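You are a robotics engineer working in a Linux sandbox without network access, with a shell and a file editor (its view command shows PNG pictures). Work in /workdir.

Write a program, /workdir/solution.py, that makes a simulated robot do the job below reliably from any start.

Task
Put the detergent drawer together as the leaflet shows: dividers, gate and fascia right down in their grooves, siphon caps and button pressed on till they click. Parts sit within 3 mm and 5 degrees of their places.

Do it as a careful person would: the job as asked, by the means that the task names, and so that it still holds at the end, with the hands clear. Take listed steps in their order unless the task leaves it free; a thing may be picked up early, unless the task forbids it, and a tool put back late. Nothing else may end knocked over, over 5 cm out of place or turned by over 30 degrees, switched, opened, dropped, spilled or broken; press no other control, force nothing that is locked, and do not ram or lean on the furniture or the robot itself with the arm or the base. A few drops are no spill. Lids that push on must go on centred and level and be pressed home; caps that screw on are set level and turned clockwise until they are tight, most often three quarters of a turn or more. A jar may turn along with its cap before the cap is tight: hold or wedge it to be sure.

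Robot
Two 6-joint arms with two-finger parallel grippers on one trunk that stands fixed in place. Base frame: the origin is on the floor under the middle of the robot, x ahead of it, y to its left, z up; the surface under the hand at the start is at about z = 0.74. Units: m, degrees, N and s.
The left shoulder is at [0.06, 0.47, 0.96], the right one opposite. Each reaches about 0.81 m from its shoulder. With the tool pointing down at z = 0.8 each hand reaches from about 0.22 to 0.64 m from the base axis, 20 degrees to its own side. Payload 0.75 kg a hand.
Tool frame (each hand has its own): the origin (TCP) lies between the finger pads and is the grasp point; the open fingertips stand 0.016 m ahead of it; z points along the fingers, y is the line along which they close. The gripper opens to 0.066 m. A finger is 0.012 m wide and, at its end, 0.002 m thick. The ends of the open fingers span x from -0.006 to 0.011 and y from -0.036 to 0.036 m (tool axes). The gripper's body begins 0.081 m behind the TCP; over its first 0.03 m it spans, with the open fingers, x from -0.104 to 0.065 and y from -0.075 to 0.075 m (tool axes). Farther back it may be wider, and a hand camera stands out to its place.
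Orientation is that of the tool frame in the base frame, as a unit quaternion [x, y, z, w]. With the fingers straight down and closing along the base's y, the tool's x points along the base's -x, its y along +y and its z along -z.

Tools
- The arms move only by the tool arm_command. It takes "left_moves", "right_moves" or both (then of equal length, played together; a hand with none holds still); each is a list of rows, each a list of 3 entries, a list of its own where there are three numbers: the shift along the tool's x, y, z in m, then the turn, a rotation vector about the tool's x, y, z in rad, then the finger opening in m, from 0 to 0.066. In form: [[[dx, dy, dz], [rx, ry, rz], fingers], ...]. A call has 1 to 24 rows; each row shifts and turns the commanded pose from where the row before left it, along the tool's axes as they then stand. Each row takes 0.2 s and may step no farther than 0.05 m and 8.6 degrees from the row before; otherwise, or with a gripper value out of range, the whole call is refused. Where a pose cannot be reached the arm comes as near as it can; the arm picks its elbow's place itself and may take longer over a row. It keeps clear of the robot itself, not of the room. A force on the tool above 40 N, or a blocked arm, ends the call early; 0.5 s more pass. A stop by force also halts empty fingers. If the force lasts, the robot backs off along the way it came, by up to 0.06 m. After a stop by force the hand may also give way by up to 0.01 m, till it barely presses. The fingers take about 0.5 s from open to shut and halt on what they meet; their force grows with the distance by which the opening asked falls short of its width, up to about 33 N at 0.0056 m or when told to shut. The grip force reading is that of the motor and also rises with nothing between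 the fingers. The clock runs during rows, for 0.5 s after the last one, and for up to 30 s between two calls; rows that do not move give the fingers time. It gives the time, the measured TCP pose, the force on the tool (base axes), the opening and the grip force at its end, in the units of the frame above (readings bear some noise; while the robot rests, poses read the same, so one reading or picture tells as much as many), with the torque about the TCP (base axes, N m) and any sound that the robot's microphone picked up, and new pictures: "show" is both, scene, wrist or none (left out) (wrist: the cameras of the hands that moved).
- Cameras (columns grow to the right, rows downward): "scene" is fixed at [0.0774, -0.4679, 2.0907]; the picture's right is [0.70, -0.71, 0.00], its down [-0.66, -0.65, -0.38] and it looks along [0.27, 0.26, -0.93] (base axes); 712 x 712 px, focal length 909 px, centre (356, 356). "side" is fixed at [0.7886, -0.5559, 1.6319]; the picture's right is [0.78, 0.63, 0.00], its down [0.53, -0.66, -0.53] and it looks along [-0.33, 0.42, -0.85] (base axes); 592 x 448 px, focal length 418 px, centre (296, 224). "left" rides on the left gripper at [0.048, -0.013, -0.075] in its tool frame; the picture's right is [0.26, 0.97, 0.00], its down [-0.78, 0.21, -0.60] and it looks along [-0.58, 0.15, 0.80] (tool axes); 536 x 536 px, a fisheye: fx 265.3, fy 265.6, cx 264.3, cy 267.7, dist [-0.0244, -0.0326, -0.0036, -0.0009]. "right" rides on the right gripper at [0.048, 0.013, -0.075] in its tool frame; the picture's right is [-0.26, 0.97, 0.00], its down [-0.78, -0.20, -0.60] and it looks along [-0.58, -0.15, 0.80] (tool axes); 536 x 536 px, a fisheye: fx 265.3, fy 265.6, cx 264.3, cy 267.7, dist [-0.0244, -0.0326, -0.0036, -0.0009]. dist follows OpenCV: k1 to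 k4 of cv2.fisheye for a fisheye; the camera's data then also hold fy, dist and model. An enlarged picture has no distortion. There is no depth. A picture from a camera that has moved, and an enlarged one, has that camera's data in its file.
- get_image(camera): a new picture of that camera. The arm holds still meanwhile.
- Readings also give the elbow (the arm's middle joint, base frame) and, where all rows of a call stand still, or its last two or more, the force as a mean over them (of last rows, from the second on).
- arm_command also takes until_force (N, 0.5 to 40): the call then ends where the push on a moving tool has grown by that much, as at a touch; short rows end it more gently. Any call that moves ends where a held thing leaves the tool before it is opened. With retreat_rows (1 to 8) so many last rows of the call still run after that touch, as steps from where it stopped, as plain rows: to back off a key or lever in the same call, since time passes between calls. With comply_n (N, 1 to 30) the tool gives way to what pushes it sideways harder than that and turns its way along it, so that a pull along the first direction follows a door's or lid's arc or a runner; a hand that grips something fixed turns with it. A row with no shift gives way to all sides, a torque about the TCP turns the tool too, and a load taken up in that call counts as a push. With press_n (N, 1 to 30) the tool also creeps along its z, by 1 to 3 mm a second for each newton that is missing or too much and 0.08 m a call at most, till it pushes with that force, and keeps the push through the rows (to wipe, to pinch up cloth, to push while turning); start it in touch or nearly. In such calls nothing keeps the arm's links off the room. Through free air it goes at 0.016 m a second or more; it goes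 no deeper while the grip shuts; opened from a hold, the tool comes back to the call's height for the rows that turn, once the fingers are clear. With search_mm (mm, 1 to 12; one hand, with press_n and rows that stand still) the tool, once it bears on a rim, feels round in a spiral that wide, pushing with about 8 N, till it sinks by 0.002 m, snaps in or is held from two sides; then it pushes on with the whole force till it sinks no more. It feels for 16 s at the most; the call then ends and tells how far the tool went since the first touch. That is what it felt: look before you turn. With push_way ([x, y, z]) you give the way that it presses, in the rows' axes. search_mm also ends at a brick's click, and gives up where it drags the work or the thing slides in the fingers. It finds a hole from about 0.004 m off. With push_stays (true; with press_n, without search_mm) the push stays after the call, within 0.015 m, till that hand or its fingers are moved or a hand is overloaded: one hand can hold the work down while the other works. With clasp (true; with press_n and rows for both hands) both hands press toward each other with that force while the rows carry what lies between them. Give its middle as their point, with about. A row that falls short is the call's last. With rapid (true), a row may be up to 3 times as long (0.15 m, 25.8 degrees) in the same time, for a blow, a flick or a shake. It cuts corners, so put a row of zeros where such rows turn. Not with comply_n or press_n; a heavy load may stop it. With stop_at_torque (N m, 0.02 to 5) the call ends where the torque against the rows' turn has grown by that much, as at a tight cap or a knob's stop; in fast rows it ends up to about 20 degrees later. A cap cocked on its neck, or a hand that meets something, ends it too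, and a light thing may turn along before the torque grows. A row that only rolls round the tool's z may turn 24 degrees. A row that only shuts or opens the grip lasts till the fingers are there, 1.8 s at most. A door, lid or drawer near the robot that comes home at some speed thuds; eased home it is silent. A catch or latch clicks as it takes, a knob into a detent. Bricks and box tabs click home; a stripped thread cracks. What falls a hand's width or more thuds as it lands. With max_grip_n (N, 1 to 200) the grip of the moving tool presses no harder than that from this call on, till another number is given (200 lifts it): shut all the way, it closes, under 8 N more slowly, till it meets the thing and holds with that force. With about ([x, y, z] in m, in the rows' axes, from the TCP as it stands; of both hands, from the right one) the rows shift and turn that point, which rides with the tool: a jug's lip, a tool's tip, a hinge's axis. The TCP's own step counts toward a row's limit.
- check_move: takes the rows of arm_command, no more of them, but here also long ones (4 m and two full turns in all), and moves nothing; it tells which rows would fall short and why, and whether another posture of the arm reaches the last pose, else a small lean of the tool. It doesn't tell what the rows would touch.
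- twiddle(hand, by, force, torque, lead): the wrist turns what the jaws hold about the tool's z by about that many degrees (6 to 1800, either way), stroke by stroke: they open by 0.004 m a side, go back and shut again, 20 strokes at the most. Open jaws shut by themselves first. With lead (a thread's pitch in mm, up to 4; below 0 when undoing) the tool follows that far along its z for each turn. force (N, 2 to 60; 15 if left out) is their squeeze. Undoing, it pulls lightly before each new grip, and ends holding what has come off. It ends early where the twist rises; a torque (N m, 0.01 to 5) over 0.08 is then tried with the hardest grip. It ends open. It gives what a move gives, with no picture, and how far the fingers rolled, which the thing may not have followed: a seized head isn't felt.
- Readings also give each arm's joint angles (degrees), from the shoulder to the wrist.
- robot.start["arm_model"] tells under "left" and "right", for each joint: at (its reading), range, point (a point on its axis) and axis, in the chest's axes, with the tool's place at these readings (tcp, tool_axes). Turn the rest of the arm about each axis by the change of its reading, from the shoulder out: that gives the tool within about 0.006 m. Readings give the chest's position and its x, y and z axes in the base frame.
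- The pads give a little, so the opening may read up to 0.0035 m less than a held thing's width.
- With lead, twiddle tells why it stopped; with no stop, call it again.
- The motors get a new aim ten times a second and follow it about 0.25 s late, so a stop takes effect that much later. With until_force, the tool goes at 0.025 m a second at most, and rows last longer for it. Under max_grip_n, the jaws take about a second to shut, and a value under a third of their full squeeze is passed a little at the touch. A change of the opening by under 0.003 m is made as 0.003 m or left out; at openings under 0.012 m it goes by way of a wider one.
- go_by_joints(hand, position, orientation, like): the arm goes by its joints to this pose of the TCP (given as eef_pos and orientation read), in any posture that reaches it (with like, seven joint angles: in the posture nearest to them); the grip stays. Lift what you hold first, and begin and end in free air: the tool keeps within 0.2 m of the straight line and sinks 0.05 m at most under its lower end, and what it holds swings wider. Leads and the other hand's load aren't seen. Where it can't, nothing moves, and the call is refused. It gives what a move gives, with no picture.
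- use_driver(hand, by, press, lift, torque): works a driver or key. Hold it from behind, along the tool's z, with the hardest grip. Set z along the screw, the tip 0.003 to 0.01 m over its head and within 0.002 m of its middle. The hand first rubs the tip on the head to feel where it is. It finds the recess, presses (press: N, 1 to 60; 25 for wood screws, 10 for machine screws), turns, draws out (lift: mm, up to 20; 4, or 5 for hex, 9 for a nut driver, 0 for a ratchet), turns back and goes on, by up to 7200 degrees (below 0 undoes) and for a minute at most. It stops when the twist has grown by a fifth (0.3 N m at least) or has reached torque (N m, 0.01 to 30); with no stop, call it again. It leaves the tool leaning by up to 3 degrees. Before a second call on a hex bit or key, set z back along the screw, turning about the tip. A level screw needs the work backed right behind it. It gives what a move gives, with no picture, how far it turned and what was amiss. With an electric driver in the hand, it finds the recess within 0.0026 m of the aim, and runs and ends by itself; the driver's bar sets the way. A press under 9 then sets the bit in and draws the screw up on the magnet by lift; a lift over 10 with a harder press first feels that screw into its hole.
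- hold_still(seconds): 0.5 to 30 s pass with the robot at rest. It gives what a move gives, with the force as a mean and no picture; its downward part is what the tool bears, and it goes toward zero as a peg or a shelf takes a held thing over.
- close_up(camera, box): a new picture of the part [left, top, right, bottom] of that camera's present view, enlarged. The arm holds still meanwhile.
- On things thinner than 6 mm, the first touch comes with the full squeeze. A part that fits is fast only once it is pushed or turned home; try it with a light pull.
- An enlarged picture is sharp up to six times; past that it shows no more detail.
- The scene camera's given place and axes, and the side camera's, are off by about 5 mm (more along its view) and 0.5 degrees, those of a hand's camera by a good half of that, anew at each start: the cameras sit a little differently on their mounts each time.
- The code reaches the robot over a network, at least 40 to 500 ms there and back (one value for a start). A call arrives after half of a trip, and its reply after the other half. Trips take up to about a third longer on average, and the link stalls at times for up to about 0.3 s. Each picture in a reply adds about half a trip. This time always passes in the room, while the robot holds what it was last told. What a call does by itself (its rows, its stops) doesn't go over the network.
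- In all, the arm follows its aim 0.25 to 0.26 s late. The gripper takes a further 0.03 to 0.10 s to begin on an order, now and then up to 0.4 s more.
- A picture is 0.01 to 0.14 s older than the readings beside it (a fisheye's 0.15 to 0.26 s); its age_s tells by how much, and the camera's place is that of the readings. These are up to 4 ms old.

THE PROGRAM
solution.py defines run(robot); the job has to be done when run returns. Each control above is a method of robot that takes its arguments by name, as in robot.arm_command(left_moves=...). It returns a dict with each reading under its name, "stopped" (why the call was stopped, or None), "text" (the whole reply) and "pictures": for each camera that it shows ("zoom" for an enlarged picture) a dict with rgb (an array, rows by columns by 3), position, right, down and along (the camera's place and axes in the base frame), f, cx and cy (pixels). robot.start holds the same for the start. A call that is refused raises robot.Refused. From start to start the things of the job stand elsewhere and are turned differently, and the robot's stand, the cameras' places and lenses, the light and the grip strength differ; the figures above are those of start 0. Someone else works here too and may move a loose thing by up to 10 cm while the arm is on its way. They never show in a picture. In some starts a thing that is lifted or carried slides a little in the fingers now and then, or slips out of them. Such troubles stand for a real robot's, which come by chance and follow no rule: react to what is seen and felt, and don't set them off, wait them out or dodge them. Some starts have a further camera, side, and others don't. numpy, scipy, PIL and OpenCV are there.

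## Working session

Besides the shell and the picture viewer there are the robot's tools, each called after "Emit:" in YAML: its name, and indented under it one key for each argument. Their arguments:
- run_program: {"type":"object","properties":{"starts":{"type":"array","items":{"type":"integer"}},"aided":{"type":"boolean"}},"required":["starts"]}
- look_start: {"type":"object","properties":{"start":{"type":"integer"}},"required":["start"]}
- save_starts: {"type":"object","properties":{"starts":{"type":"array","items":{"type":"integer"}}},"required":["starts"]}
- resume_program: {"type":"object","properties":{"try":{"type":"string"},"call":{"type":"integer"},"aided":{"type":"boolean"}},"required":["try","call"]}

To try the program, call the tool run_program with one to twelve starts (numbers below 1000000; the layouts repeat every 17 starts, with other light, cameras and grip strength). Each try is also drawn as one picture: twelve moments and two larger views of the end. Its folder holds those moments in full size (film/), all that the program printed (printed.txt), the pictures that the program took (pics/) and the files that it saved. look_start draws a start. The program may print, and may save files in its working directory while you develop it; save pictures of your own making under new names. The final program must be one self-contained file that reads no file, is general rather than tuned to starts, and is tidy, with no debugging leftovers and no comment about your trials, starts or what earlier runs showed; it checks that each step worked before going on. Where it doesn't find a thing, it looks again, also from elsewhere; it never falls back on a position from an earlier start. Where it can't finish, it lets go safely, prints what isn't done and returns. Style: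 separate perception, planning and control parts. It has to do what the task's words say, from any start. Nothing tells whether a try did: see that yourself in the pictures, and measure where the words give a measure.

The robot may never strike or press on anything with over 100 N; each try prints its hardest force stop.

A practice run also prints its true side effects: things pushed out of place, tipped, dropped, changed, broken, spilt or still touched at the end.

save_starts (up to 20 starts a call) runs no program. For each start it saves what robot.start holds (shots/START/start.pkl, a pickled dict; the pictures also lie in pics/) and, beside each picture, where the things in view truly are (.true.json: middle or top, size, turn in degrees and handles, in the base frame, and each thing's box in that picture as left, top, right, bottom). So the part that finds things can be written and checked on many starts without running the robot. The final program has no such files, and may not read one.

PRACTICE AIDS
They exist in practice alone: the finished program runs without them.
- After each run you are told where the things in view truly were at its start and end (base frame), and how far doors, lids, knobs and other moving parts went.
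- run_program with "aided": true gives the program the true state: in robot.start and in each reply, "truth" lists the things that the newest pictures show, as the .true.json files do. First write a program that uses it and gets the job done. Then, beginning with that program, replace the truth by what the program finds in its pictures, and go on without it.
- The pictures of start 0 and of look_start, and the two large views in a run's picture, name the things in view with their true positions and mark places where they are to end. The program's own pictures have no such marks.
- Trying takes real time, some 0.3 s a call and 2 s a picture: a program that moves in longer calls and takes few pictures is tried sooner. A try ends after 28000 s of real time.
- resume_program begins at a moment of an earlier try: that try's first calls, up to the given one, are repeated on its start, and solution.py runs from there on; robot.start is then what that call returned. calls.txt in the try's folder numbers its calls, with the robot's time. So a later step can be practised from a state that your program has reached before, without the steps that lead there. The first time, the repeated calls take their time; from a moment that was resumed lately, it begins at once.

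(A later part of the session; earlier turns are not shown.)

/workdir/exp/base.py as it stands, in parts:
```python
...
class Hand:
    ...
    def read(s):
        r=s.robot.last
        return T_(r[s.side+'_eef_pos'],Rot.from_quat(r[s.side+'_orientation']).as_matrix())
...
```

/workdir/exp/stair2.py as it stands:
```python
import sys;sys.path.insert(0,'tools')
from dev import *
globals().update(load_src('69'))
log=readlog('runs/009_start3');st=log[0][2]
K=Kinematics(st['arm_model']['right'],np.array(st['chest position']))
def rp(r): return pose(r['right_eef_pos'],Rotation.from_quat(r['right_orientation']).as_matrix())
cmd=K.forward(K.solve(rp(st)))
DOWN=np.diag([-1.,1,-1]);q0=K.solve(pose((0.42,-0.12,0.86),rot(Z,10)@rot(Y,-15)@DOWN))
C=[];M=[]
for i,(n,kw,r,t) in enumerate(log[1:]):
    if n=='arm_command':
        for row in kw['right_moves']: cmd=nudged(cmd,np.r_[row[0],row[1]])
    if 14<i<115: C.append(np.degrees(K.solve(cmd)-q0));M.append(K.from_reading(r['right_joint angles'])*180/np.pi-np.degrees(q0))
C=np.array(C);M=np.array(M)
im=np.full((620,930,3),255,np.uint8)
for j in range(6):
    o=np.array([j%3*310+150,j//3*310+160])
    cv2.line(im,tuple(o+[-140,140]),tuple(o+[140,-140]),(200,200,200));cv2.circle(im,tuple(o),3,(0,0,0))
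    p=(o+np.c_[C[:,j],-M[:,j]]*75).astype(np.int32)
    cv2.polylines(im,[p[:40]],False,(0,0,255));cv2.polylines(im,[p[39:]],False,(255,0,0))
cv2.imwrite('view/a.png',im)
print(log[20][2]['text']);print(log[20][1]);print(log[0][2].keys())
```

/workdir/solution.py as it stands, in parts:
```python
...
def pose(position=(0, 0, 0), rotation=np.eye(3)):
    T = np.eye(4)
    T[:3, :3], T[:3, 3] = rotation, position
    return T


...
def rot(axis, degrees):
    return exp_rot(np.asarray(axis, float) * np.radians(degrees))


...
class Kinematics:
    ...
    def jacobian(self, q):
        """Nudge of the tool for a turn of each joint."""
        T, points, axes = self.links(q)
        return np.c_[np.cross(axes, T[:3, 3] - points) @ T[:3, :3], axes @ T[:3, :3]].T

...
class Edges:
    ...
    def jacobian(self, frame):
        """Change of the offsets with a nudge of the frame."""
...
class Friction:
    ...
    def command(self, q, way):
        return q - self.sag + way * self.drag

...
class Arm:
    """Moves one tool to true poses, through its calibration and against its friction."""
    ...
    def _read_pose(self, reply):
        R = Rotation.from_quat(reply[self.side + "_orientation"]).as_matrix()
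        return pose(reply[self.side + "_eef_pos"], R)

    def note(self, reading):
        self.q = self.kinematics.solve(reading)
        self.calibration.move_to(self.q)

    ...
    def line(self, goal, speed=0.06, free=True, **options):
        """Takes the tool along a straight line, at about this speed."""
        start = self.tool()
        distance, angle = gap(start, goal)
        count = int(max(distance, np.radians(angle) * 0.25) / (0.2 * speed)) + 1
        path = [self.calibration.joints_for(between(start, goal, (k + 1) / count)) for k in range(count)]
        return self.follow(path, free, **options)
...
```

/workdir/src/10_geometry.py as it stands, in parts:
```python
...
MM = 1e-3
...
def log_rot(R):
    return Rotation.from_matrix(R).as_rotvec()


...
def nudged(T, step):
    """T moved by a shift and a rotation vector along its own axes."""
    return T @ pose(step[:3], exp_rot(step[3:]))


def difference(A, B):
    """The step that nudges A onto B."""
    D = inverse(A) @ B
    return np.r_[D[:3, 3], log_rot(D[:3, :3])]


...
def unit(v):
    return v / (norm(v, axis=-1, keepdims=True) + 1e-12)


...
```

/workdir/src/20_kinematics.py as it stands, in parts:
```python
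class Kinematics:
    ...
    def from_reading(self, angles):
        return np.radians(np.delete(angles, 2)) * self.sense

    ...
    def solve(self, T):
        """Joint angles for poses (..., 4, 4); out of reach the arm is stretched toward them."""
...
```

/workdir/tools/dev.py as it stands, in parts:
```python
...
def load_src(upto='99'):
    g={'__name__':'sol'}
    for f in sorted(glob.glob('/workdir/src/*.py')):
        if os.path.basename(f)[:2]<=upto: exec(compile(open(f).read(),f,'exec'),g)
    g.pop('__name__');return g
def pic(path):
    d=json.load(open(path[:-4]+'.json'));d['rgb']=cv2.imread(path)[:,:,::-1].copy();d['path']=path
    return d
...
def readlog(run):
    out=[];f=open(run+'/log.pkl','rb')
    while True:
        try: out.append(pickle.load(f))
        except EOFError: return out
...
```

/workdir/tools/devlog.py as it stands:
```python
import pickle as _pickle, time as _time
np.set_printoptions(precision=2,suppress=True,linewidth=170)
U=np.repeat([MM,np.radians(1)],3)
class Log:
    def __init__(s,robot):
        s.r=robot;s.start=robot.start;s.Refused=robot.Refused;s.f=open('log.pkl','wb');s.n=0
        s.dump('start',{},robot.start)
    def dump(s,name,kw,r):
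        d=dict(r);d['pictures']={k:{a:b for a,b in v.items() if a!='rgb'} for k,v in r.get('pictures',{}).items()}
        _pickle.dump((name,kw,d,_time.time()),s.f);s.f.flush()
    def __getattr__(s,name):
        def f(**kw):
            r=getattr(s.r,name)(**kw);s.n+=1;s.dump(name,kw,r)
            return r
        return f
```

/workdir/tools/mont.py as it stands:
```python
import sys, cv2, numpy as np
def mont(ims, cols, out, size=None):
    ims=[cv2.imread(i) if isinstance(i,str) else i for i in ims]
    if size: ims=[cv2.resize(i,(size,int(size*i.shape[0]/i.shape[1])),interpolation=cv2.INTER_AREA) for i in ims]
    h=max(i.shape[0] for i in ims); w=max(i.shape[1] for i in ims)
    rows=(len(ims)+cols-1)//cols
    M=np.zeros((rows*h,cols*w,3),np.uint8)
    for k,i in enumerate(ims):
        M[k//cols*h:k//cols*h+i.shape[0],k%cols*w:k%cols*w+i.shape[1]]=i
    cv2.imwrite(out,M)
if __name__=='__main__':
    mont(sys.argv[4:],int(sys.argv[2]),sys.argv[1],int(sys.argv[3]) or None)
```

View /workdir/view/a.png

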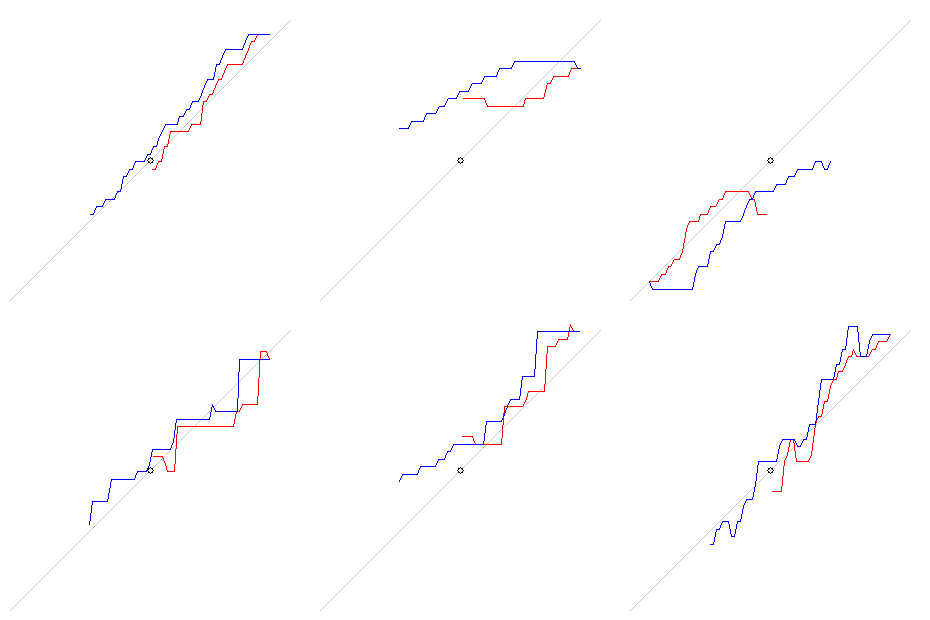

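```bash
cd /workdir && cat > exp/stair3.py <<'EOF'
exec(open('exp/stair2.py').read().split('C=[]')[0])
cmd=rp(st)
C=[];M=[];P=[]
for i,(n,kw,r,t) in enumerate(log[1:]):
    if n=='arm_command':
        for row in kw['right_moves']: cmd=nudged(cmd,np.r_[row[0],row[1]])
    if 14<i<115: C.append(cmd);M.append(K.from_reading(r['right_joint angles'])*180/np.pi);P.append(rp(r))
M=np.array(M)
for k in range(0,42):
    a=Rotation.from_matrix(C[k][:3,:3]);b=Rotation.from_matrix(P[k][:3,:3])
    print(k,(C[k][:3,3]*1000).round(1),(P[k][:3,3]*1000).round(1),(a.as_quat()*100).round(1),(b.as_quat()*100).round(1),a.as_euler('xyz',True).round(1),b.as_euler('xyz',True).round(1))
EOF
python3 exp/stair3.py | sed 's/  */ /g'
```

```text
0 [ 419.7 -119.7 859.8] [ 421.3 -119.2 856.3] [-8.6 98.8 1.1 13. ] [-8.7 98.8 0.9 12.7] [ 180. 14.9 -170. ] [-179.7 14.6 -169.9]
1 [ 419.4 -119.4 859.6] [ 421.3 -119.1 856.3] [-8.6 98.8 1.1 12.9] [-8.7 98.8 0.9 12.7] [ 180. 14.9 -170.1] [-179.7 14.6 -169.9]
2 [ 419.1 -119. 859.5] [ 421.1 -119. 856.4] [-8.6 98.8 1.1 12.9] [-8.7 98.8 0.9 12.7] [ 180. 14.8 -170.1] [-179.7 14.6 -169.9]
3 [ 418.8 -118.7 859.3] [ 420.9 -119. 856.4] [-8.6 98.8 1.1 12.8] [-8.7 98.8 0.9 12.7] [ 180. 14.8 -170.1] [-179.7 14.6 -169.9]
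4 [ 418.5 -118.4 859.1] [ 419.4 -118.9 855.6] [-8.5 98.8 1.2 12.8] [-8.6 98.8 0.9 12.7] [ 179.9 14.7 -170.1] [-179.8 14.6 -170. ]
5 [ 418.2 -118.1 858.9] [ 419.1 -118.7 855.7] [-8.5 98.8 1.2 12.7] [-8.5 98.8 0.8 12.7] [ 179.9 14.7 -170.2] [-179.7 14.6 -170.1]
6 [ 417.9 -117.7 858.7] [ 418. -117.5 855.8] [-8.5 98.8 1.2 12.7] [-8.6 98.8 0.8 12.7] [ 179.9 14.6 -170.2] [-179.6 14.6 -170. ]
7 [ 417.6 -117.4 858.5] [ 418. -117.5 855.8] [-8.5 98.8 1.2 12.7] [-8.6 98.8 0.8 12.7] [ 179.9 14.6 -170.2] [-179.6 14.6 -170. ]
8 [ 417.3 -117.1 858.4] [ 416.7 -116.7 855.4] [-8.4 98.8 1.2 12.6] [-8.5 98.9 1.1 12.4] [ 179.9 14.5 -170.2] [ 180. 14.3 -170.2]
9 [ 417. -116.8 858.2] [ 416.7 -116.7 855.4] [-8.4 98.8 1.2 12.6] [-8.5 98.9 1.1 12.4] [ 179.9 14.5 -170.3] [ 180. 14.3 -170.2]
10 [ 416.7 -116.5 858. ] [ 416.7 -116.7 855.4] [-8.4 98.9 1.2 12.5] [-8.5 98.9 1.1 12.4] [ 179.9 14.4 -170.3] [ 180. 14.3 -170.2]
11 [ 416.4 -116.1 857.8] [ 416.6 -116.8 855.4] [-8.4 98.9 1.2 12.5] [-8.5 98.9 1.1 12.4] [ 179.9 14.4 -170.3] [ 180. 14.3 -170.2]
12 [ 416.1 -115.8 857.6] [ 416.5 -116.8 855.5] [-8.4 98.9 1.2 12.4] [-8.5 98.9 1.1 12.4] [ 179.9 14.3 -170.4] [ 180. 14.3 -170.2]
13 [ 415.8 -115.5 857.5] [ 416. -116. 855.6] [-8.3 98.9 1.2 12.4] [-8.5 98.9 1.1 12.4] [ 179.8 14.3 -170.4] [ 180. 14.3 -170.2]
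14 [ 415.5 -115.2 857.3] [ 414.9 -117.3 855.3] [-8.3 98.9 1.2 12.3] [-8.2 98.9 0.8 12.1] [ 179.8 14.2 -170.4] [-179.8 13.9 -170.5]
15 [ 415.2 -114.9 857.1] [ 415. -117. 855.5] [-8.3 98.9 1.2 12.3] [-8.1 98.9 0.9 12.2] [ 179.8 14.2 -170.4] [-179.9 14.1 -170.6]
16 [ 414.9 -114.5 856.9] [ 415.1 -116.8 855.7] [-8.3 98.9 1.2 12.3] [-8.1 98.9 0.9 12.2] [ 179.8 14.1 -170.5] [-179.9 14.1 -170.6]
17 [ 414.6 -114.2 856.7] [ 414. -115.3 856. ] [-8.2 98.9 1.2 12.2] [-8.1 98.9 0.9 12.2] [ 179.8 14.1 -170.5] [-179.9 14.1 -170.6]
18 [ 414.3 -113.9 856.5] [ 414.1 -115.1 856.1] [-8.2 98.9 1.2 12.2] [-8.1 98.9 1. 12.1] [ 179.8 14. -170.5] [ 180. 14. -170.6]
19 [ 414. -113.6 856.4] [ 413.4 -114.2 856.3] [-8.2 98.9 1.2 12.1] [-8.1 98.9 1. 12.1] [ 179.8 14. -170.5] [ 180. 14. -170.6]
20 [ 413.7 -113.3 856.2] [ 413.4 -114.1 856.4] [-8.2 98.9 1.2 12.1] [-8.1 98.9 1. 12.2] [ 179.8 13.9 -170.6] [ 180. 14.1 -170.6]
21 [ 413.4 -113. 856. ] [ 412.7 -113.8 856.3] [-8.2 98.9 1.2 12. ] [-8.1 98.9 1. 12.1] [ 179.8 13.9 -170.6] [ 180. 14. -170.6]
22 [ 413.1 -112.6 855.8] [ 412.3 -113.2 856.4] [-8.1 98.9 1.2 12. ] [-8.1 98.9 1. 12.1] [ 179.8 13.8 -170.6] [ 180. 14. -170.6]
23 [ 412.7 -112.3 855.6] [ 412.4 -113.1 856.4] [-8.1 98.9 1.2 11.9] [-8.1 98.9 1. 12.1] [ 179.8 13.8 -170.7] [ 180. 14. -170.6]
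24 [ 412.4 -112. 855.5] [ 411.7 -112.4 856.6] [-8.1 99. 1.2 11.9] [-8.1 98.9 1. 12.1] [ 179.7 13.7 -170.7] [ 180. 14. -170.6]
25 [ 412.1 -111.7 855.3] [ 411.3 -111.7 856.6] [-8.1 99. 1.2 11.9] [-8. 98.9 1.1 12.2] [ 179.7 13.7 -170.7] [ 179.9 14.1 -170.8]
26 [ 411.8 -111.4 855.1] [ 411.3 -111.6 856.7] [-8. 99. 1.2 11.8] [-8. 98.9 1.1 12.2] [ 179.7 13.6 -170.7] [ 179.9 14.1 -170.8]
27 [ 411.5 -111. 854.9] [ 411.4 -111.4 856.7] [-8. 99. 1.2 11.8] [-8. 98.9 1.1 12.2] [ 179.7 13.6 -170.8] [ 179.9 14.1 -170.8]
28 [ 411.2 -110.7 854.7] [ 410.7 -111.5 856. ] [-8. 99. 1.2 11.7] [-7.9 99. 0.9 11.8] [ 179.7 13.5 -170.8] [-180. 13.6 -170.9]
29 [ 410.9 -110.4 854.6] [ 410.8 -111.3 856.1] [-8. 99. 1.2 11.7] [-7.9 99. 0.9 11.8] [ 179.7 13.5 -170.8] [-180. 13.6 -170.9]
30 [ 410.6 -110.1 854.4] [ 410.8 -111.1 856.2] [-8. 99. 1.2 11.6] [-7.9 99. 1. 11.8] [ 179.7 13.4 -170.8] [ 179.9 13.6 -170.9]
31 [ 410.3 -109.8 854.2] [ 410.7 -110.7 856.4] [-7.9 99. 1.2 11.6] [-7.9 99. 1. 11.8] [ 179.7 13.4 -170.9] [ 179.9 13.6 -170.9]
32 [ 410. -109.5 854. ] [ 410.1 -109.9 856.5] [-7.9 99. 1.2 11.6] [-8. 99. 1. 11.8] [ 179.7 13.3 -170.9] [ 179.9 13.6 -170.8]
33 [ 409.6 -109.2 853.8] [ 409.7 -109.3 856.6] [-7.9 99. 1.2 11.5] [-8. 99. 1. 11.8] [ 179.7 13.3 -170.9] [ 179.9 13.6 -170.8]
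34 [ 409.3 -108.8 853.6] [ 409.8 -109.1 856.7] [-7.9 99. 1.2 11.5] [-8. 99. 1. 11.8] [ 179.7 13.2 -170.9] [ 179.9 13.6 -170.8]
35 [ 409. -108.5 853.5] [ 409.2 -108.2 856.6] [-7.9 99. 1.2 11.4] [-8. 99. 1. 11.8] [ 179.6 13.2 -171. ] [ 179.9 13.6 -170.8]
36 [ 408.7 -108.2 853.3] [ 407.2 -107.5 856.4] [-7.8 99. 1.2 11.4] [-7.6 99.1 1.2 11.3] [ 179.6 13.1 -171. ] [ 179.6 13. -171.3]
37 [ 408.4 -107.9 853.1] [ 407.5 -107.2 856.5] [-7.8 99. 1.2 11.3] [-7.7 99. 1.3 11.4] [ 179.6 13.1 -171. ] [ 179.5 13.2 -171.2]
38 [ 408.1 -107.6 852.9] [ 407.5 -107.1 856.4] [-7.8 99. 1.2 11.3] [-7.7 99. 1.3 11.4] [ 179.6 13. -171. ] [ 179.5 13.2 -171.2]
39 [ 407.8 -107.3 852.7] [ 407.6 -107.1 856.3] [-7.8 99.1 1.2 11.2] [-7.6 99. 1.3 11.4] [ 179.6 13. -171.1] [ 179.5 13.2 -171.3]
40 [ 408.1 -107.6 852.9] [ 407.7 -107. 856.3] [-7.8 99. 1.2 11.3] [-7.6 99. 1.3 11.4] [ 179.6 13. -171. ] [ 179.5 13.2 -171.3]
41 [ 408.4 -107.9 853.1] [ 407.7 -106.8 856.3] [-7.8 99. 1.2 11.3] [-7.6 99. 1.3 11.4] [ 179.6 13.1 -171. ] [ 179.5 13.2 -171.3]
```

```bash
cd /workdir && cat > exp/stair4.py <<'EOF'
exec(open('exp/stair3.py').read().split('for k in range(0,42)')[0])
C=np.array(C)
def rq(x,s): return x if not s else np.round(x/s)*s
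R=Rotation.from_matrix(C[:,:3,:3])
def orth(Ms):
    u,_,v=np.linalg.svd(Ms);return u@v
H={'none':R.as_matrix()}
for s in (.002,.005,.01):
    H[f'quat{s}']=Rotation.from_quat(rq(R.as_quat(),s)).as_matrix()
    H[f'rv{s}']=Rotation.from_rotvec(rq(R.as_rotvec(),s)).as_matrix()
    H[f'mat{s}']=orth(rq(R.as_matrix(),s))
    Mq=rq(R.as_matrix(),s)
    for a,b in itertools.permutations(range(3),2):
        u=unit(Mq[:,:,a]);v=unit(Mq[:,:,b]-u*(u*Mq[:,:,b]).sum(1,keepdims=True));w=np.cross(u,v)*(1 if (b-a)%3==1 else -1)
        O=np.zeros_like(Mq);O[:,:,a]=u;O[:,:,b]=v;O[:,:,3-a-b]=w;H[f'ax{a}{b}_{s}']=O
for o in ('xyz','XYZ','ZYZ','zxy','ZXZ'):
    for s in (.5,1,.573): H[f'eul{o}{s}']=Rotation.from_euler(o,rq(R.as_euler(o,True),s),True).as_matrix()
def play(a,d):
    o=np.empty_like(a);x=a[0]
    for i,v in enumerate(a): x=np.clip(x,v-d,v+d);o[i]=x
    return o
res=[]
for n,Rm in H.items():
    for ps in (0,.001,.002):
        T=C.copy();T[:,:3,:3]=Rm;T[:,:3,3]=rq(T[:,:3,3],ps);a=np.degrees(K.solve(T))
        e=[min((np.std((M[:,j]-play(a[:,j],d))[3:]),d) for d in np.arange(0,.5,.05)) for j in (0,3,4,5)]
        res.append((sum(x[0] for x in e),n,ps,np.round(e,2).ravel()))
for r in sorted(res,key=lambda r:r[0])[:6]+[r for r in res if r[1]=='none']: print(r)
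EOF
python3 exp/stair4.py
```

```text
(np.float64(0.7636414352948859), 'eulxyz0.573', 0.001, array([0.1 , 0.1 , 0.16, 0.2 , 0.26, 0.3 , 0.23, 0.15]))
(np.float64(0.7659765686464175), 'eulxyz0.573', 0, array([0.1 , 0.1 , 0.17, 0.2 , 0.26, 0.25, 0.24, 0.15]))
(np.float64(0.7848203389129765), 'eulxyz0.573', 0.002, array([0.12, 0.1 , 0.16, 0.25, 0.26, 0.35, 0.24, 0.2 ]))
(np.float64(0.7891291052218671), 'quat0.002', 0, array([0.12, 0.05, 0.21, 0.2 , 0.18, 0.15, 0.28, 0.05]))
(np.float64(0.792716397844673), 'quat0.002', 0.001, array([0.12, 0.1 , 0.21, 0.2 , 0.17, 0.2 , 0.29, 0.1 ]))
(np.float64(0.794920482471203), 'none', 0, array([0.12, 0.05, 0.2 , 0.15, 0.19, 0.1 , 0.29, 0.05]))
(np.float64(0.794920482471203), 'none', 0, array([0.12, 0.05, 0.2 , 0.15, 0.19, 0.1 , 0.29, 0.05]))
(np.float64(0.801334600618411), 'none', 0.001, array([0.12, 0.05, 0.2 , 0.15, 0.19, 0.15, 0.29, 0.05]))
(np.float64(0.853519249677288), 'none', 0.002, array([0.14, 0.1 , 0.2 , 0.15, 0.22, 0.2 , 0.3 , 0.05]))
```

```bash
cd /workdir && cat > exp/stair5.py <<'EOF'
exec(open('exp/stair3.py').read().split('for k in range(0,42)')[0])
C0=np.array(C);rng=np.random.default_rng(0);N=1500
def rq(x,s): return x if not s else np.round(x/s)*s
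def orth(Ms):
    u,_,v=np.linalg.svd(Ms);return u@v
D=Rotation.from_rotvec(np.radians(rng.uniform(-.6,.6,(N,3)))).as_matrix()
Rm=(D[:,None]@C0[None,:,:3,:3]).reshape(-1,3,3);R=Rotation.from_matrix(Rm)
def ax(a,b,s):
    Mq=rq(Rm,s);u=unit(Mq[:,:,a]);v=unit(Mq[:,:,b]-u*(u*Mq[:,:,b]).sum(1,keepdims=True));w=np.cross(u,v)*(1 if (b-a)%3==1 else -1)
    O=np.zeros_like(Mq);O[:,:,a]=u;O[:,:,b]=v;O[:,:,3-a-b]=w;return O
H={'none':lambda:Rm,'quat.005':lambda:Rotation.from_quat(rq(R.as_quat(),.005)).as_matrix(),'quat.01':lambda:Rotation.from_quat(rq(R.as_quat(),.01)).as_matrix(),
'rv':lambda:Rotation.from_rotvec(rq(R.as_rotvec(),.01)).as_matrix(),'mat':lambda:orth(rq(Rm,.01)),'ax21':lambda:ax(2,1,.01),'ax20':lambda:ax(2,0,.01),'ax01':lambda:ax(0,1,.01),'ax12':lambda:ax(1,2,.01),
'e1':lambda:Rotation.from_euler('xyz',rq(R.as_euler('xyz',True),1),True).as_matrix(),'e.5':lambda:Rotation.from_euler('xyz',rq(R.as_euler('xyz',True),.5),True).as_matrix(),'e.57':lambda:Rotation.from_euler('xyz',rq(R.as_euler('xyz'),.01)).as_matrix()}
def play(a,d):
    o=np.empty_like(a);x=a[:,0]
    for i in range(a.shape[1]): x=np.clip(x,a[:,i]-d,a[:,i]+d);o[:,i]=x
    return o
for n,f in H.items():
    T=np.tile(C0,(N,1,1,1));T[...,:3,:3]=f().reshape(N,-1,3,3);a=np.degrees(K.solve(T))
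    e=np.array([np.min([np.std((M[:,j]-play(a[...,j],d))[:,3:],1) for d in np.arange(0,.45,.1)],0) for j in (0,3,4,5)])
    b=e.sum(0).argmin();print(n,e[:,b],np.degrees(log_rot(D[b])))
EOF
python3 exp/stair5.py
```

```text
none [0.122 0.191 0.191 0.275] [0.436 0.577 0.549]
quat.005 [0.113 0.197 0.25  0.246] [ 0.323  0.462 -0.475]
quat.01 [0.114 0.215 0.333 0.355] [0.577 0.223 0.181]
rv [0.112 0.18  0.227 0.276] [ 0.497 -0.029  0.437]
mat [0.086 0.173 0.219 0.194] [ 0.567 -0.449  0.432]
ax21 [0.098 0.204 0.244 0.195] [-0.013  0.496  0.438]
ax20 [0.1   0.225 0.208 0.213] [-0.514  0.435  0.148]
ax01 [0.095 0.193 0.247 0.205] [ 0.509 -0.115 -0.163]
ax12 [0.094 0.205 0.23  0.221] [-0.182  0.404 -0.036]
e1 [0.086 0.209 0.328 0.302] [-0.161  0.059 -0.012]
e.5 [0.109 0.184 0.252 0.25 ] [-0.147  0.25  -0.323]
e.57 [0.102 0.17  0.244 0.235] [-0.079  0.514  0.044]
```

```bash
cd /workdir && cat > exp/e7.py <<'EOF'
DOWN=np.diag([-1.,1,-1])
def run(robot):
    robot=Log(robot);A=Arm(robot,'right');K=A.kinematics
    T0=pose((0.42,-0.12,0.86),rot(Z,10)@rot(Y,-15)@DOWN)
    A.line(T0,0.15)
    def mv(*steps):
        r=robot.arm_command(right_moves=[[list(map(float,s[:3])),list(map(float,s[3:])),0.066] for s in steps]);return A._read_pose(r)
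    out=[]
    for j in range(6):
        e=np.eye(6)[j]*U*([0.2]*3+[0.08]*3)[j]
        mv(-60*e,0*e);mv(40*e,0*e)
        out.append([mv(e) for k in range(40)]);mv(-20*e)
    _pickle.dump(out,open('sweep.pkl','wb'))
    rng=np.random.default_rng(0);v=lambda p: np.r_[p,0,0,0]
    cur=np.zeros(3);R=T0[:3,:3]
    for i in range(6):
        g=T0[:3,3]+rng.normal(size=3)*0.01;c=g-T0[:3,3];o=[]
        for k in range(5):
            up=np.array([0.002,0.002,0.012])
            M=mv(v(R.T@(c+up-cur)),v(0*up),v(R.T@(-up*[1,1,.5])),v(R.T@(-up*[0,0,.5])),v(0*up));cur=c.copy()
            o.append(M[:3,3]-g);c=c-o[-1]
        print(' '.join(str((x*1000).round(1)) for x in o))
EOF
cat src/*.py tools/devlog.py exp/e7.py > solution.py
```

```text
(no output)
```

Emit:
run_program:
  starts: [3]

```text
start 3: the program ran to its end; ended at 317 s after 289 calls; force stops 0; side effects: none; picture: runs/010_start3/film.png
truly, at the start (base frame, m): detergent drawer middle [0.459, -0.142, 0.764], turned 178.0 degrees; long divider middle [0.556, -0.439, 0.771], turned -91.0 degrees; short divider middle [0.535, 0.117, 0.771], turned -90.0 degrees; short divider middle [0.535, 0.052, 0.771], turned -90.0 degrees; liquid gate middle [0.425, 0.084, 0.776], turned -90.0 degrees; softener cover middle [0.476, -0.437, 0.759], turned -91.0 degrees; drawer fascia middle [0.556, 0.274, 0.775], turned 97.0 degrees; siphon cap middle [0.356, -0.342, 0.757], turned -94.0 degrees; siphon cap middle [0.366, -0.424, 0.757], turned -126.0 degrees; release button middle [0.445, -0.557, 0.757], turned -63.0 degrees; divider board middle [0.485, 0.122, 0.75], turned -90.0 degrees; siphon board middle [0.471, -0.437, 0.751], turned -91.0 degrees; drawer leaflet middle [0.734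, -0.198, 0.873], turned -90.0 degrees
truly, at the end (base frame, m): detergent drawer middle [0.488, -0.066, 0.764], turned 169.0 degrees; long divider middle [0.556, -0.439, 0.771], turned -91.0 degrees; short divider middle [0.535, 0.117, 0.771], turned -90.0 degrees; short divider middle [0.535, 0.052, 0.771], turned -90.0 degrees; liquid gate middle [0.425, 0.084, 0.776], turned -90.0 degrees; softener cover middle [0.476, -0.437, 0.759], turned -91.0 degrees; drawer fascia middle [0.556, 0.274, 0.775], turned 97.0 degrees; siphon cap middle [0.356, -0.342, 0.757], turned -94.0 degrees; siphon cap middle [0.366, -0.424, 0.757], turned -126.0 degrees; release button middle [0.445, -0.557, 0.757], turned -63.0 degrees; divider board middle [0.485, 0.122, 0.75], turned -90.0 degrees; drawer leaflet middle [0.734, -0.198, 0.873], turned -90.0 degrees; siphon board middle [0.471, -0.437, 0.751], turned -91.0 degrees
[-0.3  0.8 -0.8] [0.1 1.3 1.1] [1.2 1.7 1.5] [-1.  -1.7 -2.1] [-0.4 -0.5  1.3]
[0.8 3.1 3.4] [ 1.  -0.7 -0.3] [ 0.4 -1.2 -1.3] [1.  0.9 1.2] [-1.5 -1.1 -3.1]
[2.4 2.4 9.6] [0.6 0.8 0.2] [-0.9 -0.8 -2.3] [-0.3 -0.1 -0.7] [1.  1.2 1.6]
[0.1 1.8 0.4] [-1.4  0.1  1.3] [0.8 1.3 3.3] [-0.3 -0.8 -0.1] [1.5 1.  2.4]
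[1.5 2.6 8.1] [-0.3  0.5  1.7] [0.7 0.9 0.5] [ 0.9  0.3 -0.9] [-1.1 -1.9 -3.9]
[1.3 3.5 7.1] [-0.9  1.1  0.3] [-0.4 -0.8 -0.9] [0.6 0.3 1.2] [0.8 0.  0.7]
```

```bash
cd /workdir && cat > exp/sweep.py <<'EOF'
import sys;sys.path.insert(0,'tools')
from dev import *
globals().update(load_src('69'))
U=np.repeat([MM,np.radians(1)],3)
out=pickle.load(open(sorted(glob.glob('runs/*/sweep.pkl'))[-1],'rb'))
im=np.full((620,930,3),255,np.uint8)
for j,S in enumerate(out):
    d=np.array([difference(S[20],T)/U for T in S]);o=np.array([j%3*310+10,j//3*310+160])
    cv2.line(im,tuple(o+[0,120 if j<3 else 128]),tuple(o+[280,-120 if j<3 else -128]),(200,200,200))
    for c in range(6):
        p=(o+np.c_[np.arange(40)*7,-d[:,c]*(30 if c<3 else 80)]).astype(np.int32)
        cv2.polylines(im,[p],False,[(0,0,255),(0,160,0),(255,0,0)][c%3],1 if c<3 else 2)
cv2.imwrite('view/a.png',im)
EOF
python3 exp/sweep.py
```

```text
(no output)
```

View /workdir/view/a.png

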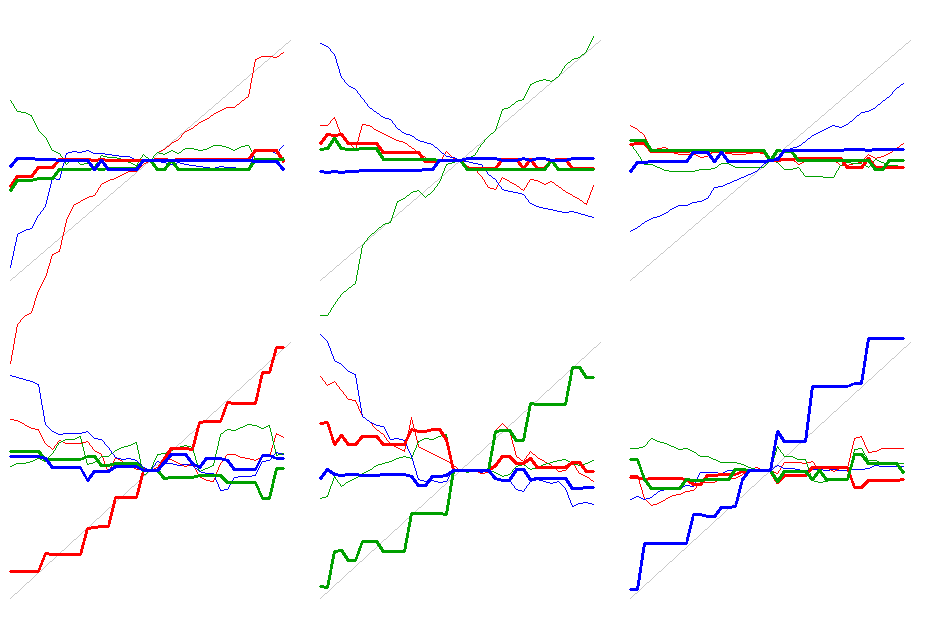

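```bash
cd /workdir && cat > exp/sweep2.py <<'EOF'
import sys;sys.path.insert(0,'tools')
from dev import *
globals().update(load_src('69'))
log=readlog('runs/010_start3');st=log[0][2]
def rp(r): return pose(r['right_eef_pos'],Rotation.from_quat(r['right_orientation']).as_matrix())
cmd=rp(st);C=[];M=[];S=[]
for i,(n,kw,r,t) in enumerate(log[1:]):
    for row in kw['right_moves']: cmd=nudged(cmd,np.r_[row[0],row[1]])
    if 1+3*43<=i<1+6*43 and 2<=(i-1)%43<42: C.append(cmd);M.append(rp(r))
C=np.array(C);M=np.array(M);rng=np.random.default_rng(0);N=6000
def rq(x,s): return x if not s else np.round(x/s)*s
def orth(Ms):
    u,_,v=np.linalg.svd(Ms);return u@v
D=Rotation.from_rotvec(np.radians(rng.uniform(-.7,.7,(N,3)))).as_matrix()
Rm=(D[:,None]@C[None,:,:3,:3]).reshape(-1,3,3);R=Rotation.from_matrix(Rm)
def ax(a,b,s):
    Mq=rq(Rm,s);u=unit(Mq[:,:,a]);v=unit(Mq[:,:,b]-u*(u*Mq[:,:,b]).sum(1,keepdims=True));w=np.cross(u,v)*(1 if (b-a)%3==1 else -1)
    O=np.zeros_like(Mq);O[:,:,a]=u;O[:,:,b]=v;O[:,:,3-a-b]=w;return O
H={'none':lambda:Rm,'quat.005':lambda:Rotation.from_quat(rq(R.as_quat(),.005)).as_matrix(),'quat.004':lambda:Rotation.from_quat(rq(R.as_quat(),.004)).as_matrix(),
'rv':lambda:Rotation.from_rotvec(rq(R.as_rotvec(),.01)).as_matrix(),'mat':lambda:orth(rq(Rm,.01)),'ax21':lambda:ax(2,1,.01),'ax20':lambda:ax(2,0,.01),'ax01':lambda:ax(0,1,.01),'ax12':lambda:ax(1,2,.01),
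'e.5':lambda:Rotation.from_euler('xyz',rq(R.as_euler('xyz',True),.5),True).as_matrix(),'e.57':lambda:Rotation.from_euler('xyz',rq(R.as_euler('xyz'),.01)).as_matrix()}
def vee(A): return np.degrees(np.stack([A[...,2,1]-A[...,1,2],A[...,0,2]-A[...,2,0],A[...,1,0]-A[...,0,1]],-1)/2)
dm=vee(M[:-1,:3,:3].transpose(0,2,1)@M[1:,:3,:3]);ok=np.arange(119)%40!=39
for n,f in H.items():
    A=f().reshape(N,-1,3,3);da=vee(A[:,:-1].transpose(0,1,3,2)@A[:,1:])
    e=np.sqrt((((da-dm)[:,ok])**2).sum(2).mean(1));b=e.argmin();print(n,e[b].round(3),np.degrees(log_rot(D[b])))
for k in np.flatnonzero((norm(dm,axis=1)>0.2)&ok): print(k,dm[k].round(2),Rotation.from_matrix(M[k+1,:3,:3]).as_quat(),Rotation.from_matrix(C[k+1,:3,:3]).as_quat().round(4))
EOF
python3 exp/sweep2.py
```

```text
none 0.2 [-0.193  0.445  0.625]
quat.005 0.259 [-0.569 -0.617 -0.031]
quat.004 0.218 [-0.321  0.514 -0.04 ]
rv 0.249 [-0.458 -0.08  -0.633]
mat 0.212 [-0.08   0.32  -0.057]
ax21 0.25 [-0.635 -0.221 -0.671]
ax20 0.257 [ 0.083 -0.613  0.453]
ax01 0.25 [0.519 0.161 0.575]
ax12 0.25 [ 0.593 -0.24  -0.646]
e.5 0.236 [-0.154  0.284  0.386]
e.57 0.249 [ 0.639 -0.232 -0.587]
4 [ 0.24 -0.09 -0.03] [-0.088  0.987  0.024  0.132] [-0.088  0.987  0.024  0.133]
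10 [ 0.32  0.03 -0.16] [-0.09   0.987  0.021  0.132] [-0.087  0.987  0.02   0.134]
14 [0.35 0.03 0.07] [-0.088  0.987  0.018  0.133] [-0.087  0.987  0.017  0.134]
18 [ 0.35 -0.08 -0.05] [-0.088  0.987  0.015  0.134] [-0.087  0.987  0.015  0.134]
26 [ 0.34  0.03 -0.05] [-0.087  0.987  0.01   0.135] [-0.086  0.987  0.009  0.135]
30 [ 0.24 -0.09 -0.03] [-0.086  0.987  0.008  0.136] [-0.086  0.987  0.006  0.135]
35 [ 0.39 -0.2   0.18] [-0.085  0.987  0.005  0.138] [-0.085  0.987  0.003  0.135]
37 [ 0.31  0.37 -0.05] [-0.085  0.987  0.002  0.135] [-0.085  0.987  0.002  0.135]
41 [-0.28  0.45 -0.06] [-0.087  0.986  0.014  0.143] [-0.087  0.985  0.016  0.146]
45 [ 0.09  0.24 -0.01] [-0.087  0.986  0.013  0.142] [-0.087  0.986  0.015  0.143]
52 [ 0.19  0.47 -0.03] [-0.087  0.986  0.012  0.139] [-0.087  0.987  0.015  0.138]
58 [-0.39  0.55  0.07] [-0.087  0.987  0.016  0.134] [-0.087  0.987  0.015  0.134]
64 [ 0.06  0.48 -0.11] [-0.088  0.987  0.015  0.13 ] [-0.087  0.988  0.014  0.13 ]
69 [ 0.06  0.46 -0.12] [-0.088  0.988  0.014  0.127] [-0.087  0.988  0.014  0.127]
75 [ 0.06  0.46 -0.12] [-0.089  0.988  0.014  0.123] [-0.087  0.989  0.013  0.122]
81 [-0.01 -0.24  0.58] [-0.097  0.986  0.012  0.134] [-0.099  0.986  0.013  0.134]
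88 [-0.07 -0.02  0.35] [-0.094  0.986  0.013  0.134] [-0.094  0.986  0.014  0.134]
95 [ 0.05 -0.    0.34] [-0.09   0.987  0.012  0.133] [-0.089  0.987  0.014  0.134]
100 [-0.16 -0.14  0.48] [-0.085  0.987  0.014  0.134] [-0.085  0.987  0.015  0.134]
105 [ 0.1  -0.11  0.69] [-0.08   0.988  0.013  0.134] [-0.082  0.988  0.015  0.134]
111 [-0.25  0.32  0.04] [-0.08   0.988  0.015  0.131] [-0.078  0.988  0.016  0.134]
113 [ 0.08 -0.12  0.56] [-0.075  0.988  0.015  0.132] [-0.076  0.988  0.016  0.134]
```

```bash
cd /workdir && cat > exp/e8.py <<'EOF'
DOWN=np.diag([-1.,1,-1])
def run(robot):
    robot=Log(robot);A=Arm(robot,'right');K=A.kinematics
    def mv(*steps):
        r=robot.arm_command(right_moves=[[list(map(float,s)),[0,0,0],0.066] for s in steps]);return A._read_pose(r)
    rng=np.random.default_rng(0)
    for p,yaw,tilt in (((0.42,-0.12,0.85),10,15),((0.40,-0.40,0.83),-20,0),((0.50,-0.1,0.85),40,35)):
        T0=pose(p,rot(Z,yaw)@rot(Y,-tilt)@DOWN);A.line(T0,0.15);R=A.command[:3,:3];cur=A.command[:3,3].copy()
        J=np.linalg.inv(K.jacobian(K.solve(T0)))[:3,:3]@R.T;dq=J@[0,0,-0.03];print('dq',np.degrees(dq))
        s=np.where(dq>=0,1,-1);ex=np.linalg.solve(J,-s*np.maximum(np.abs(dq),np.radians([0.8,3,2.2])));print('ex',ex*1000)
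        def down(c,deeper=0):
            nonlocal cur
            pts=[c+ex,c+ex,c+ex,c+(ex+[0,0,0.015])/2,c+[0,0,0.015],c+[0,0,0.010],c+[0,0,0.005],c]+[c-[0,0,0.004*(k+1)] for k in range(deeper)]
            M=mv(*(np.diff([cur]+pts,axis=0)@R));cur=pts[-1];return M[:3,3]
        c=np.zeros(3)
        for i in range(2):
            g=T0[:3,3]+rng.normal(size=3)*0.005;o=[]
            for k in range(5):
                o.append(down(g+c)-g);last=c;c=c-o[-1]*(1 if k+i==0 else 0.7)
            print(' '.join(str((x*1000).round(1)) for x in o))
            print('   again',((down(g+last)-g)*1000).round(1),'deeper',[((down(g+last,d)-g)*1000).round(1) for d in (1,2,3)])
            down(g+last);robot.hold_still(seconds=2);a=mv([0,0,0])[:3,3]-g;o=[a]+[mv(R.T@[0,0,-0.004])[:3,3]-g for d in (1,2,3)];cur=cur-[0,0,0.012]
            print('   paused',' '.join(str((x*1000).round(1)) for x in o))
        A.command=pose(cur,R);A.note(A._read_pose(robot.hold_still(seconds=0.5)))
EOF
cat src/*.py tools/devlog.py exp/e8.py > solution.py
```

```text
(no output)
```

Emit:
run_program:
  starts: [3]

```text
start 3: the program crashed; ended at 103 s after 49 calls; force stops 0; side effects: none; picture: runs/011_start3/film.png
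truly, at the start (base frame, m): detergent drawer middle [0.459, -0.142, 0.764], turned 178.0 degrees; long divider middle [0.556, -0.439, 0.771], turned -91.0 degrees; short divider middle [0.535, 0.117, 0.771], turned -90.0 degrees; short divider middle [0.535, 0.052, 0.771], turned -90.0 degrees; liquid gate middle [0.425, 0.084, 0.776], turned -90.0 degrees; softener cover middle [0.476, -0.437, 0.759], turned -91.0 degrees; drawer fascia middle [0.556, 0.274, 0.775], turned 97.0 degrees; siphon cap middle [0.356, -0.342, 0.757], turned -94.0 degrees; siphon cap middle [0.366, -0.424, 0.757], turned -126.0 degrees; release button middle [0.445, -0.557, 0.757], turned -63.0 degrees; divider board middle [0.485, 0.122, 0.75], turned -90.0 degrees; siphon board middle [0.471, -0.437, 0.751], turned -91.0 degrees; drawer leaflet middle [0.734, -0.198, 0.873], turned -90.0 degrees
truly, at the end (base frame, m): detergent drawer middle [0.459, -0.142, 0.764], turned 178.0 degrees; long divider middle [0.556, -0.439, 0.771], turned -91.0 degrees; short divider middle [0.535, 0.117, 0.771], turned -90.0 degrees; short divider middle [0.535, 0.052, 0.771], turned -90.0 degrees; liquid gate middle [0.425, 0.084, 0.776], turned -90.0 degrees; softener cover middle [0.476, -0.437, 0.759], turned -91.0 degrees; drawer fascia middle [0.556, 0.274, 0.775], turned 97.0 degrees; siphon cap middle [0.356, -0.342, 0.757], turned -94.0 degrees; siphon cap middle [0.366, -0.424, 0.757], turned -126.0 degrees; release button middle [0.445, -0.557, 0.757], turned -63.0 degrees; siphon board middle [0.471, -0.437, 0.751], turned -91.0 degrees; divider board middle [0.485, 0.122, 0.75], turned -90.0 degrees; drawer leaflet middle [0.734, -0.198, 0.873], turned -90.0 degrees
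dq [0.   2.78 1.68]
ex [ 5.41 -3.54 34.12]
[2.3 2.  7.7] [ 1.4  1.  -0.8] [-1.3  0.1 -1.5] [ 0.4  0.5 -0.5] [0.4 0.1 0.5]
   again [-0.2  0.3  2. ] deeper [array([-0. , -0.9, -2.7]), array([ 0.8, -0. , -5.9]), array([  1. ,   0.4, -11.1])]
   paused [ 1.2  0.2 -0.3] [ 1.2  0.1 -3.1] [ 0.9 -0.  -7.3] [  1.1   0.1 -11. ]
[-0.  -0.2  2.3] [-0.5  2.3 -0.3] [ 2.5 -0.2 -0. ] [ 0.3 -1.  -0. ] [-0.5 -0.2  0.8]
   again [-0.8  0.8  0.9] deeper [array([ 0.3,  0.6, -3.3]), array([-0.1,  1.8, -7.1]), array([  0.4,   1.3, -11.3])]
   paused [-1.   2.4 -1.7] [-0.8  2.8 -3.8] [-0.7  3.  -7.8] [ -0.5   3.  -12.1]
dq [0.   4.04 1.46]
ex [ 3.55 -4.19 32.83]
[5.8 6.4 5.7] [-1.   0.6 -0.2] [-0.2 -0.   0.4] [ 0.4 -0.8 -0.1] [-0.6 -0.1 -0.6]
   again [-1.3  0.9 -0.7] deeper [array([ 0.4,  1.6, -4.6]), array([ 0.2,  1.5, -8.1]), array([ -1.4,   1.3, -11.9])]
   paused [-0.6  1.5 -2.6] [ 0.2  1.8 -5.9] [ 0.4  1.8 -9.2] [  0.1   1.7 -12.4]
Traceback (most recent call last):
  File "solution.py", line 697, in run
    o.append(down(g+c)-g);last=c;c=c-o[-1]*(1 if k+i==0 else 0.7)
             ~~~~^^^^^
  File "solution.py", line 692, in down
    M=mv(*(np.diff([cur]+pts,axis=0)@R));cur=pts[-1];return M[:3,3]
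  File "solution.py", line 683, in mv
    r=robot.arm_command(right_moves=[[list(map(float,s)),[0,0,0],0.066] for s in steps]);return A._read_pose(r)
  File "solution.py", line 676, in f
    r=getattr(s.r,name)(**kw);s.n+=1;s.dump(name,kw,r)
Refused: row 1 steps farther than a row can; nothing moved
```

```bash
cd /workdir
python3 - <<'EOF'
import sys;sys.path.insert(0,'tools')
from dev import *
ims=[]
for s in range(17):
    p=pic(f'shots/{s}/pics/000_scene.png');print(s,np.round(p['position'],2),round(p['f']),end=' | ')
    ims.append(p['rgb'][:,:,::-1].copy())
mont(ims,6,'view/a.png',250)
EOF
```

```text
0 [ 0.08 -0.47  2.09] 909 | 1 [ 0.53 -0.14  1.8 ] 583 | 2 [ 0.07 -0.37  2.12] 884 | 3 [ 0.59 -0.    1.82] 618 | 4 [ 0.49 -0.12  1.83] 656 | 5 [ 0.14 -0.16  2.16] 914 | 6 [ 0.16 -0.18  1.75] 642 | 7 [ 0.21 -0.4   2.08] 978 | 8 [-0.12  0.01  2.08] 957 | 9 [0.68 0.07 1.78] 652 | 10 [ 0.32 -0.14  1.79] 731 | 11 [ 0.25 -0.11  1.82] 628 | 12 [ 0.02 -0.39  2.09] 901 | 13 [ 0.14 -0.3   1.75] 701 | 14 [ 0.11 -0.34  2.15] 893 | 15 [ 0.52 -0.16  1.83] 668 | 16 [ 0.43 -0.48  1.74] 612 | 
```

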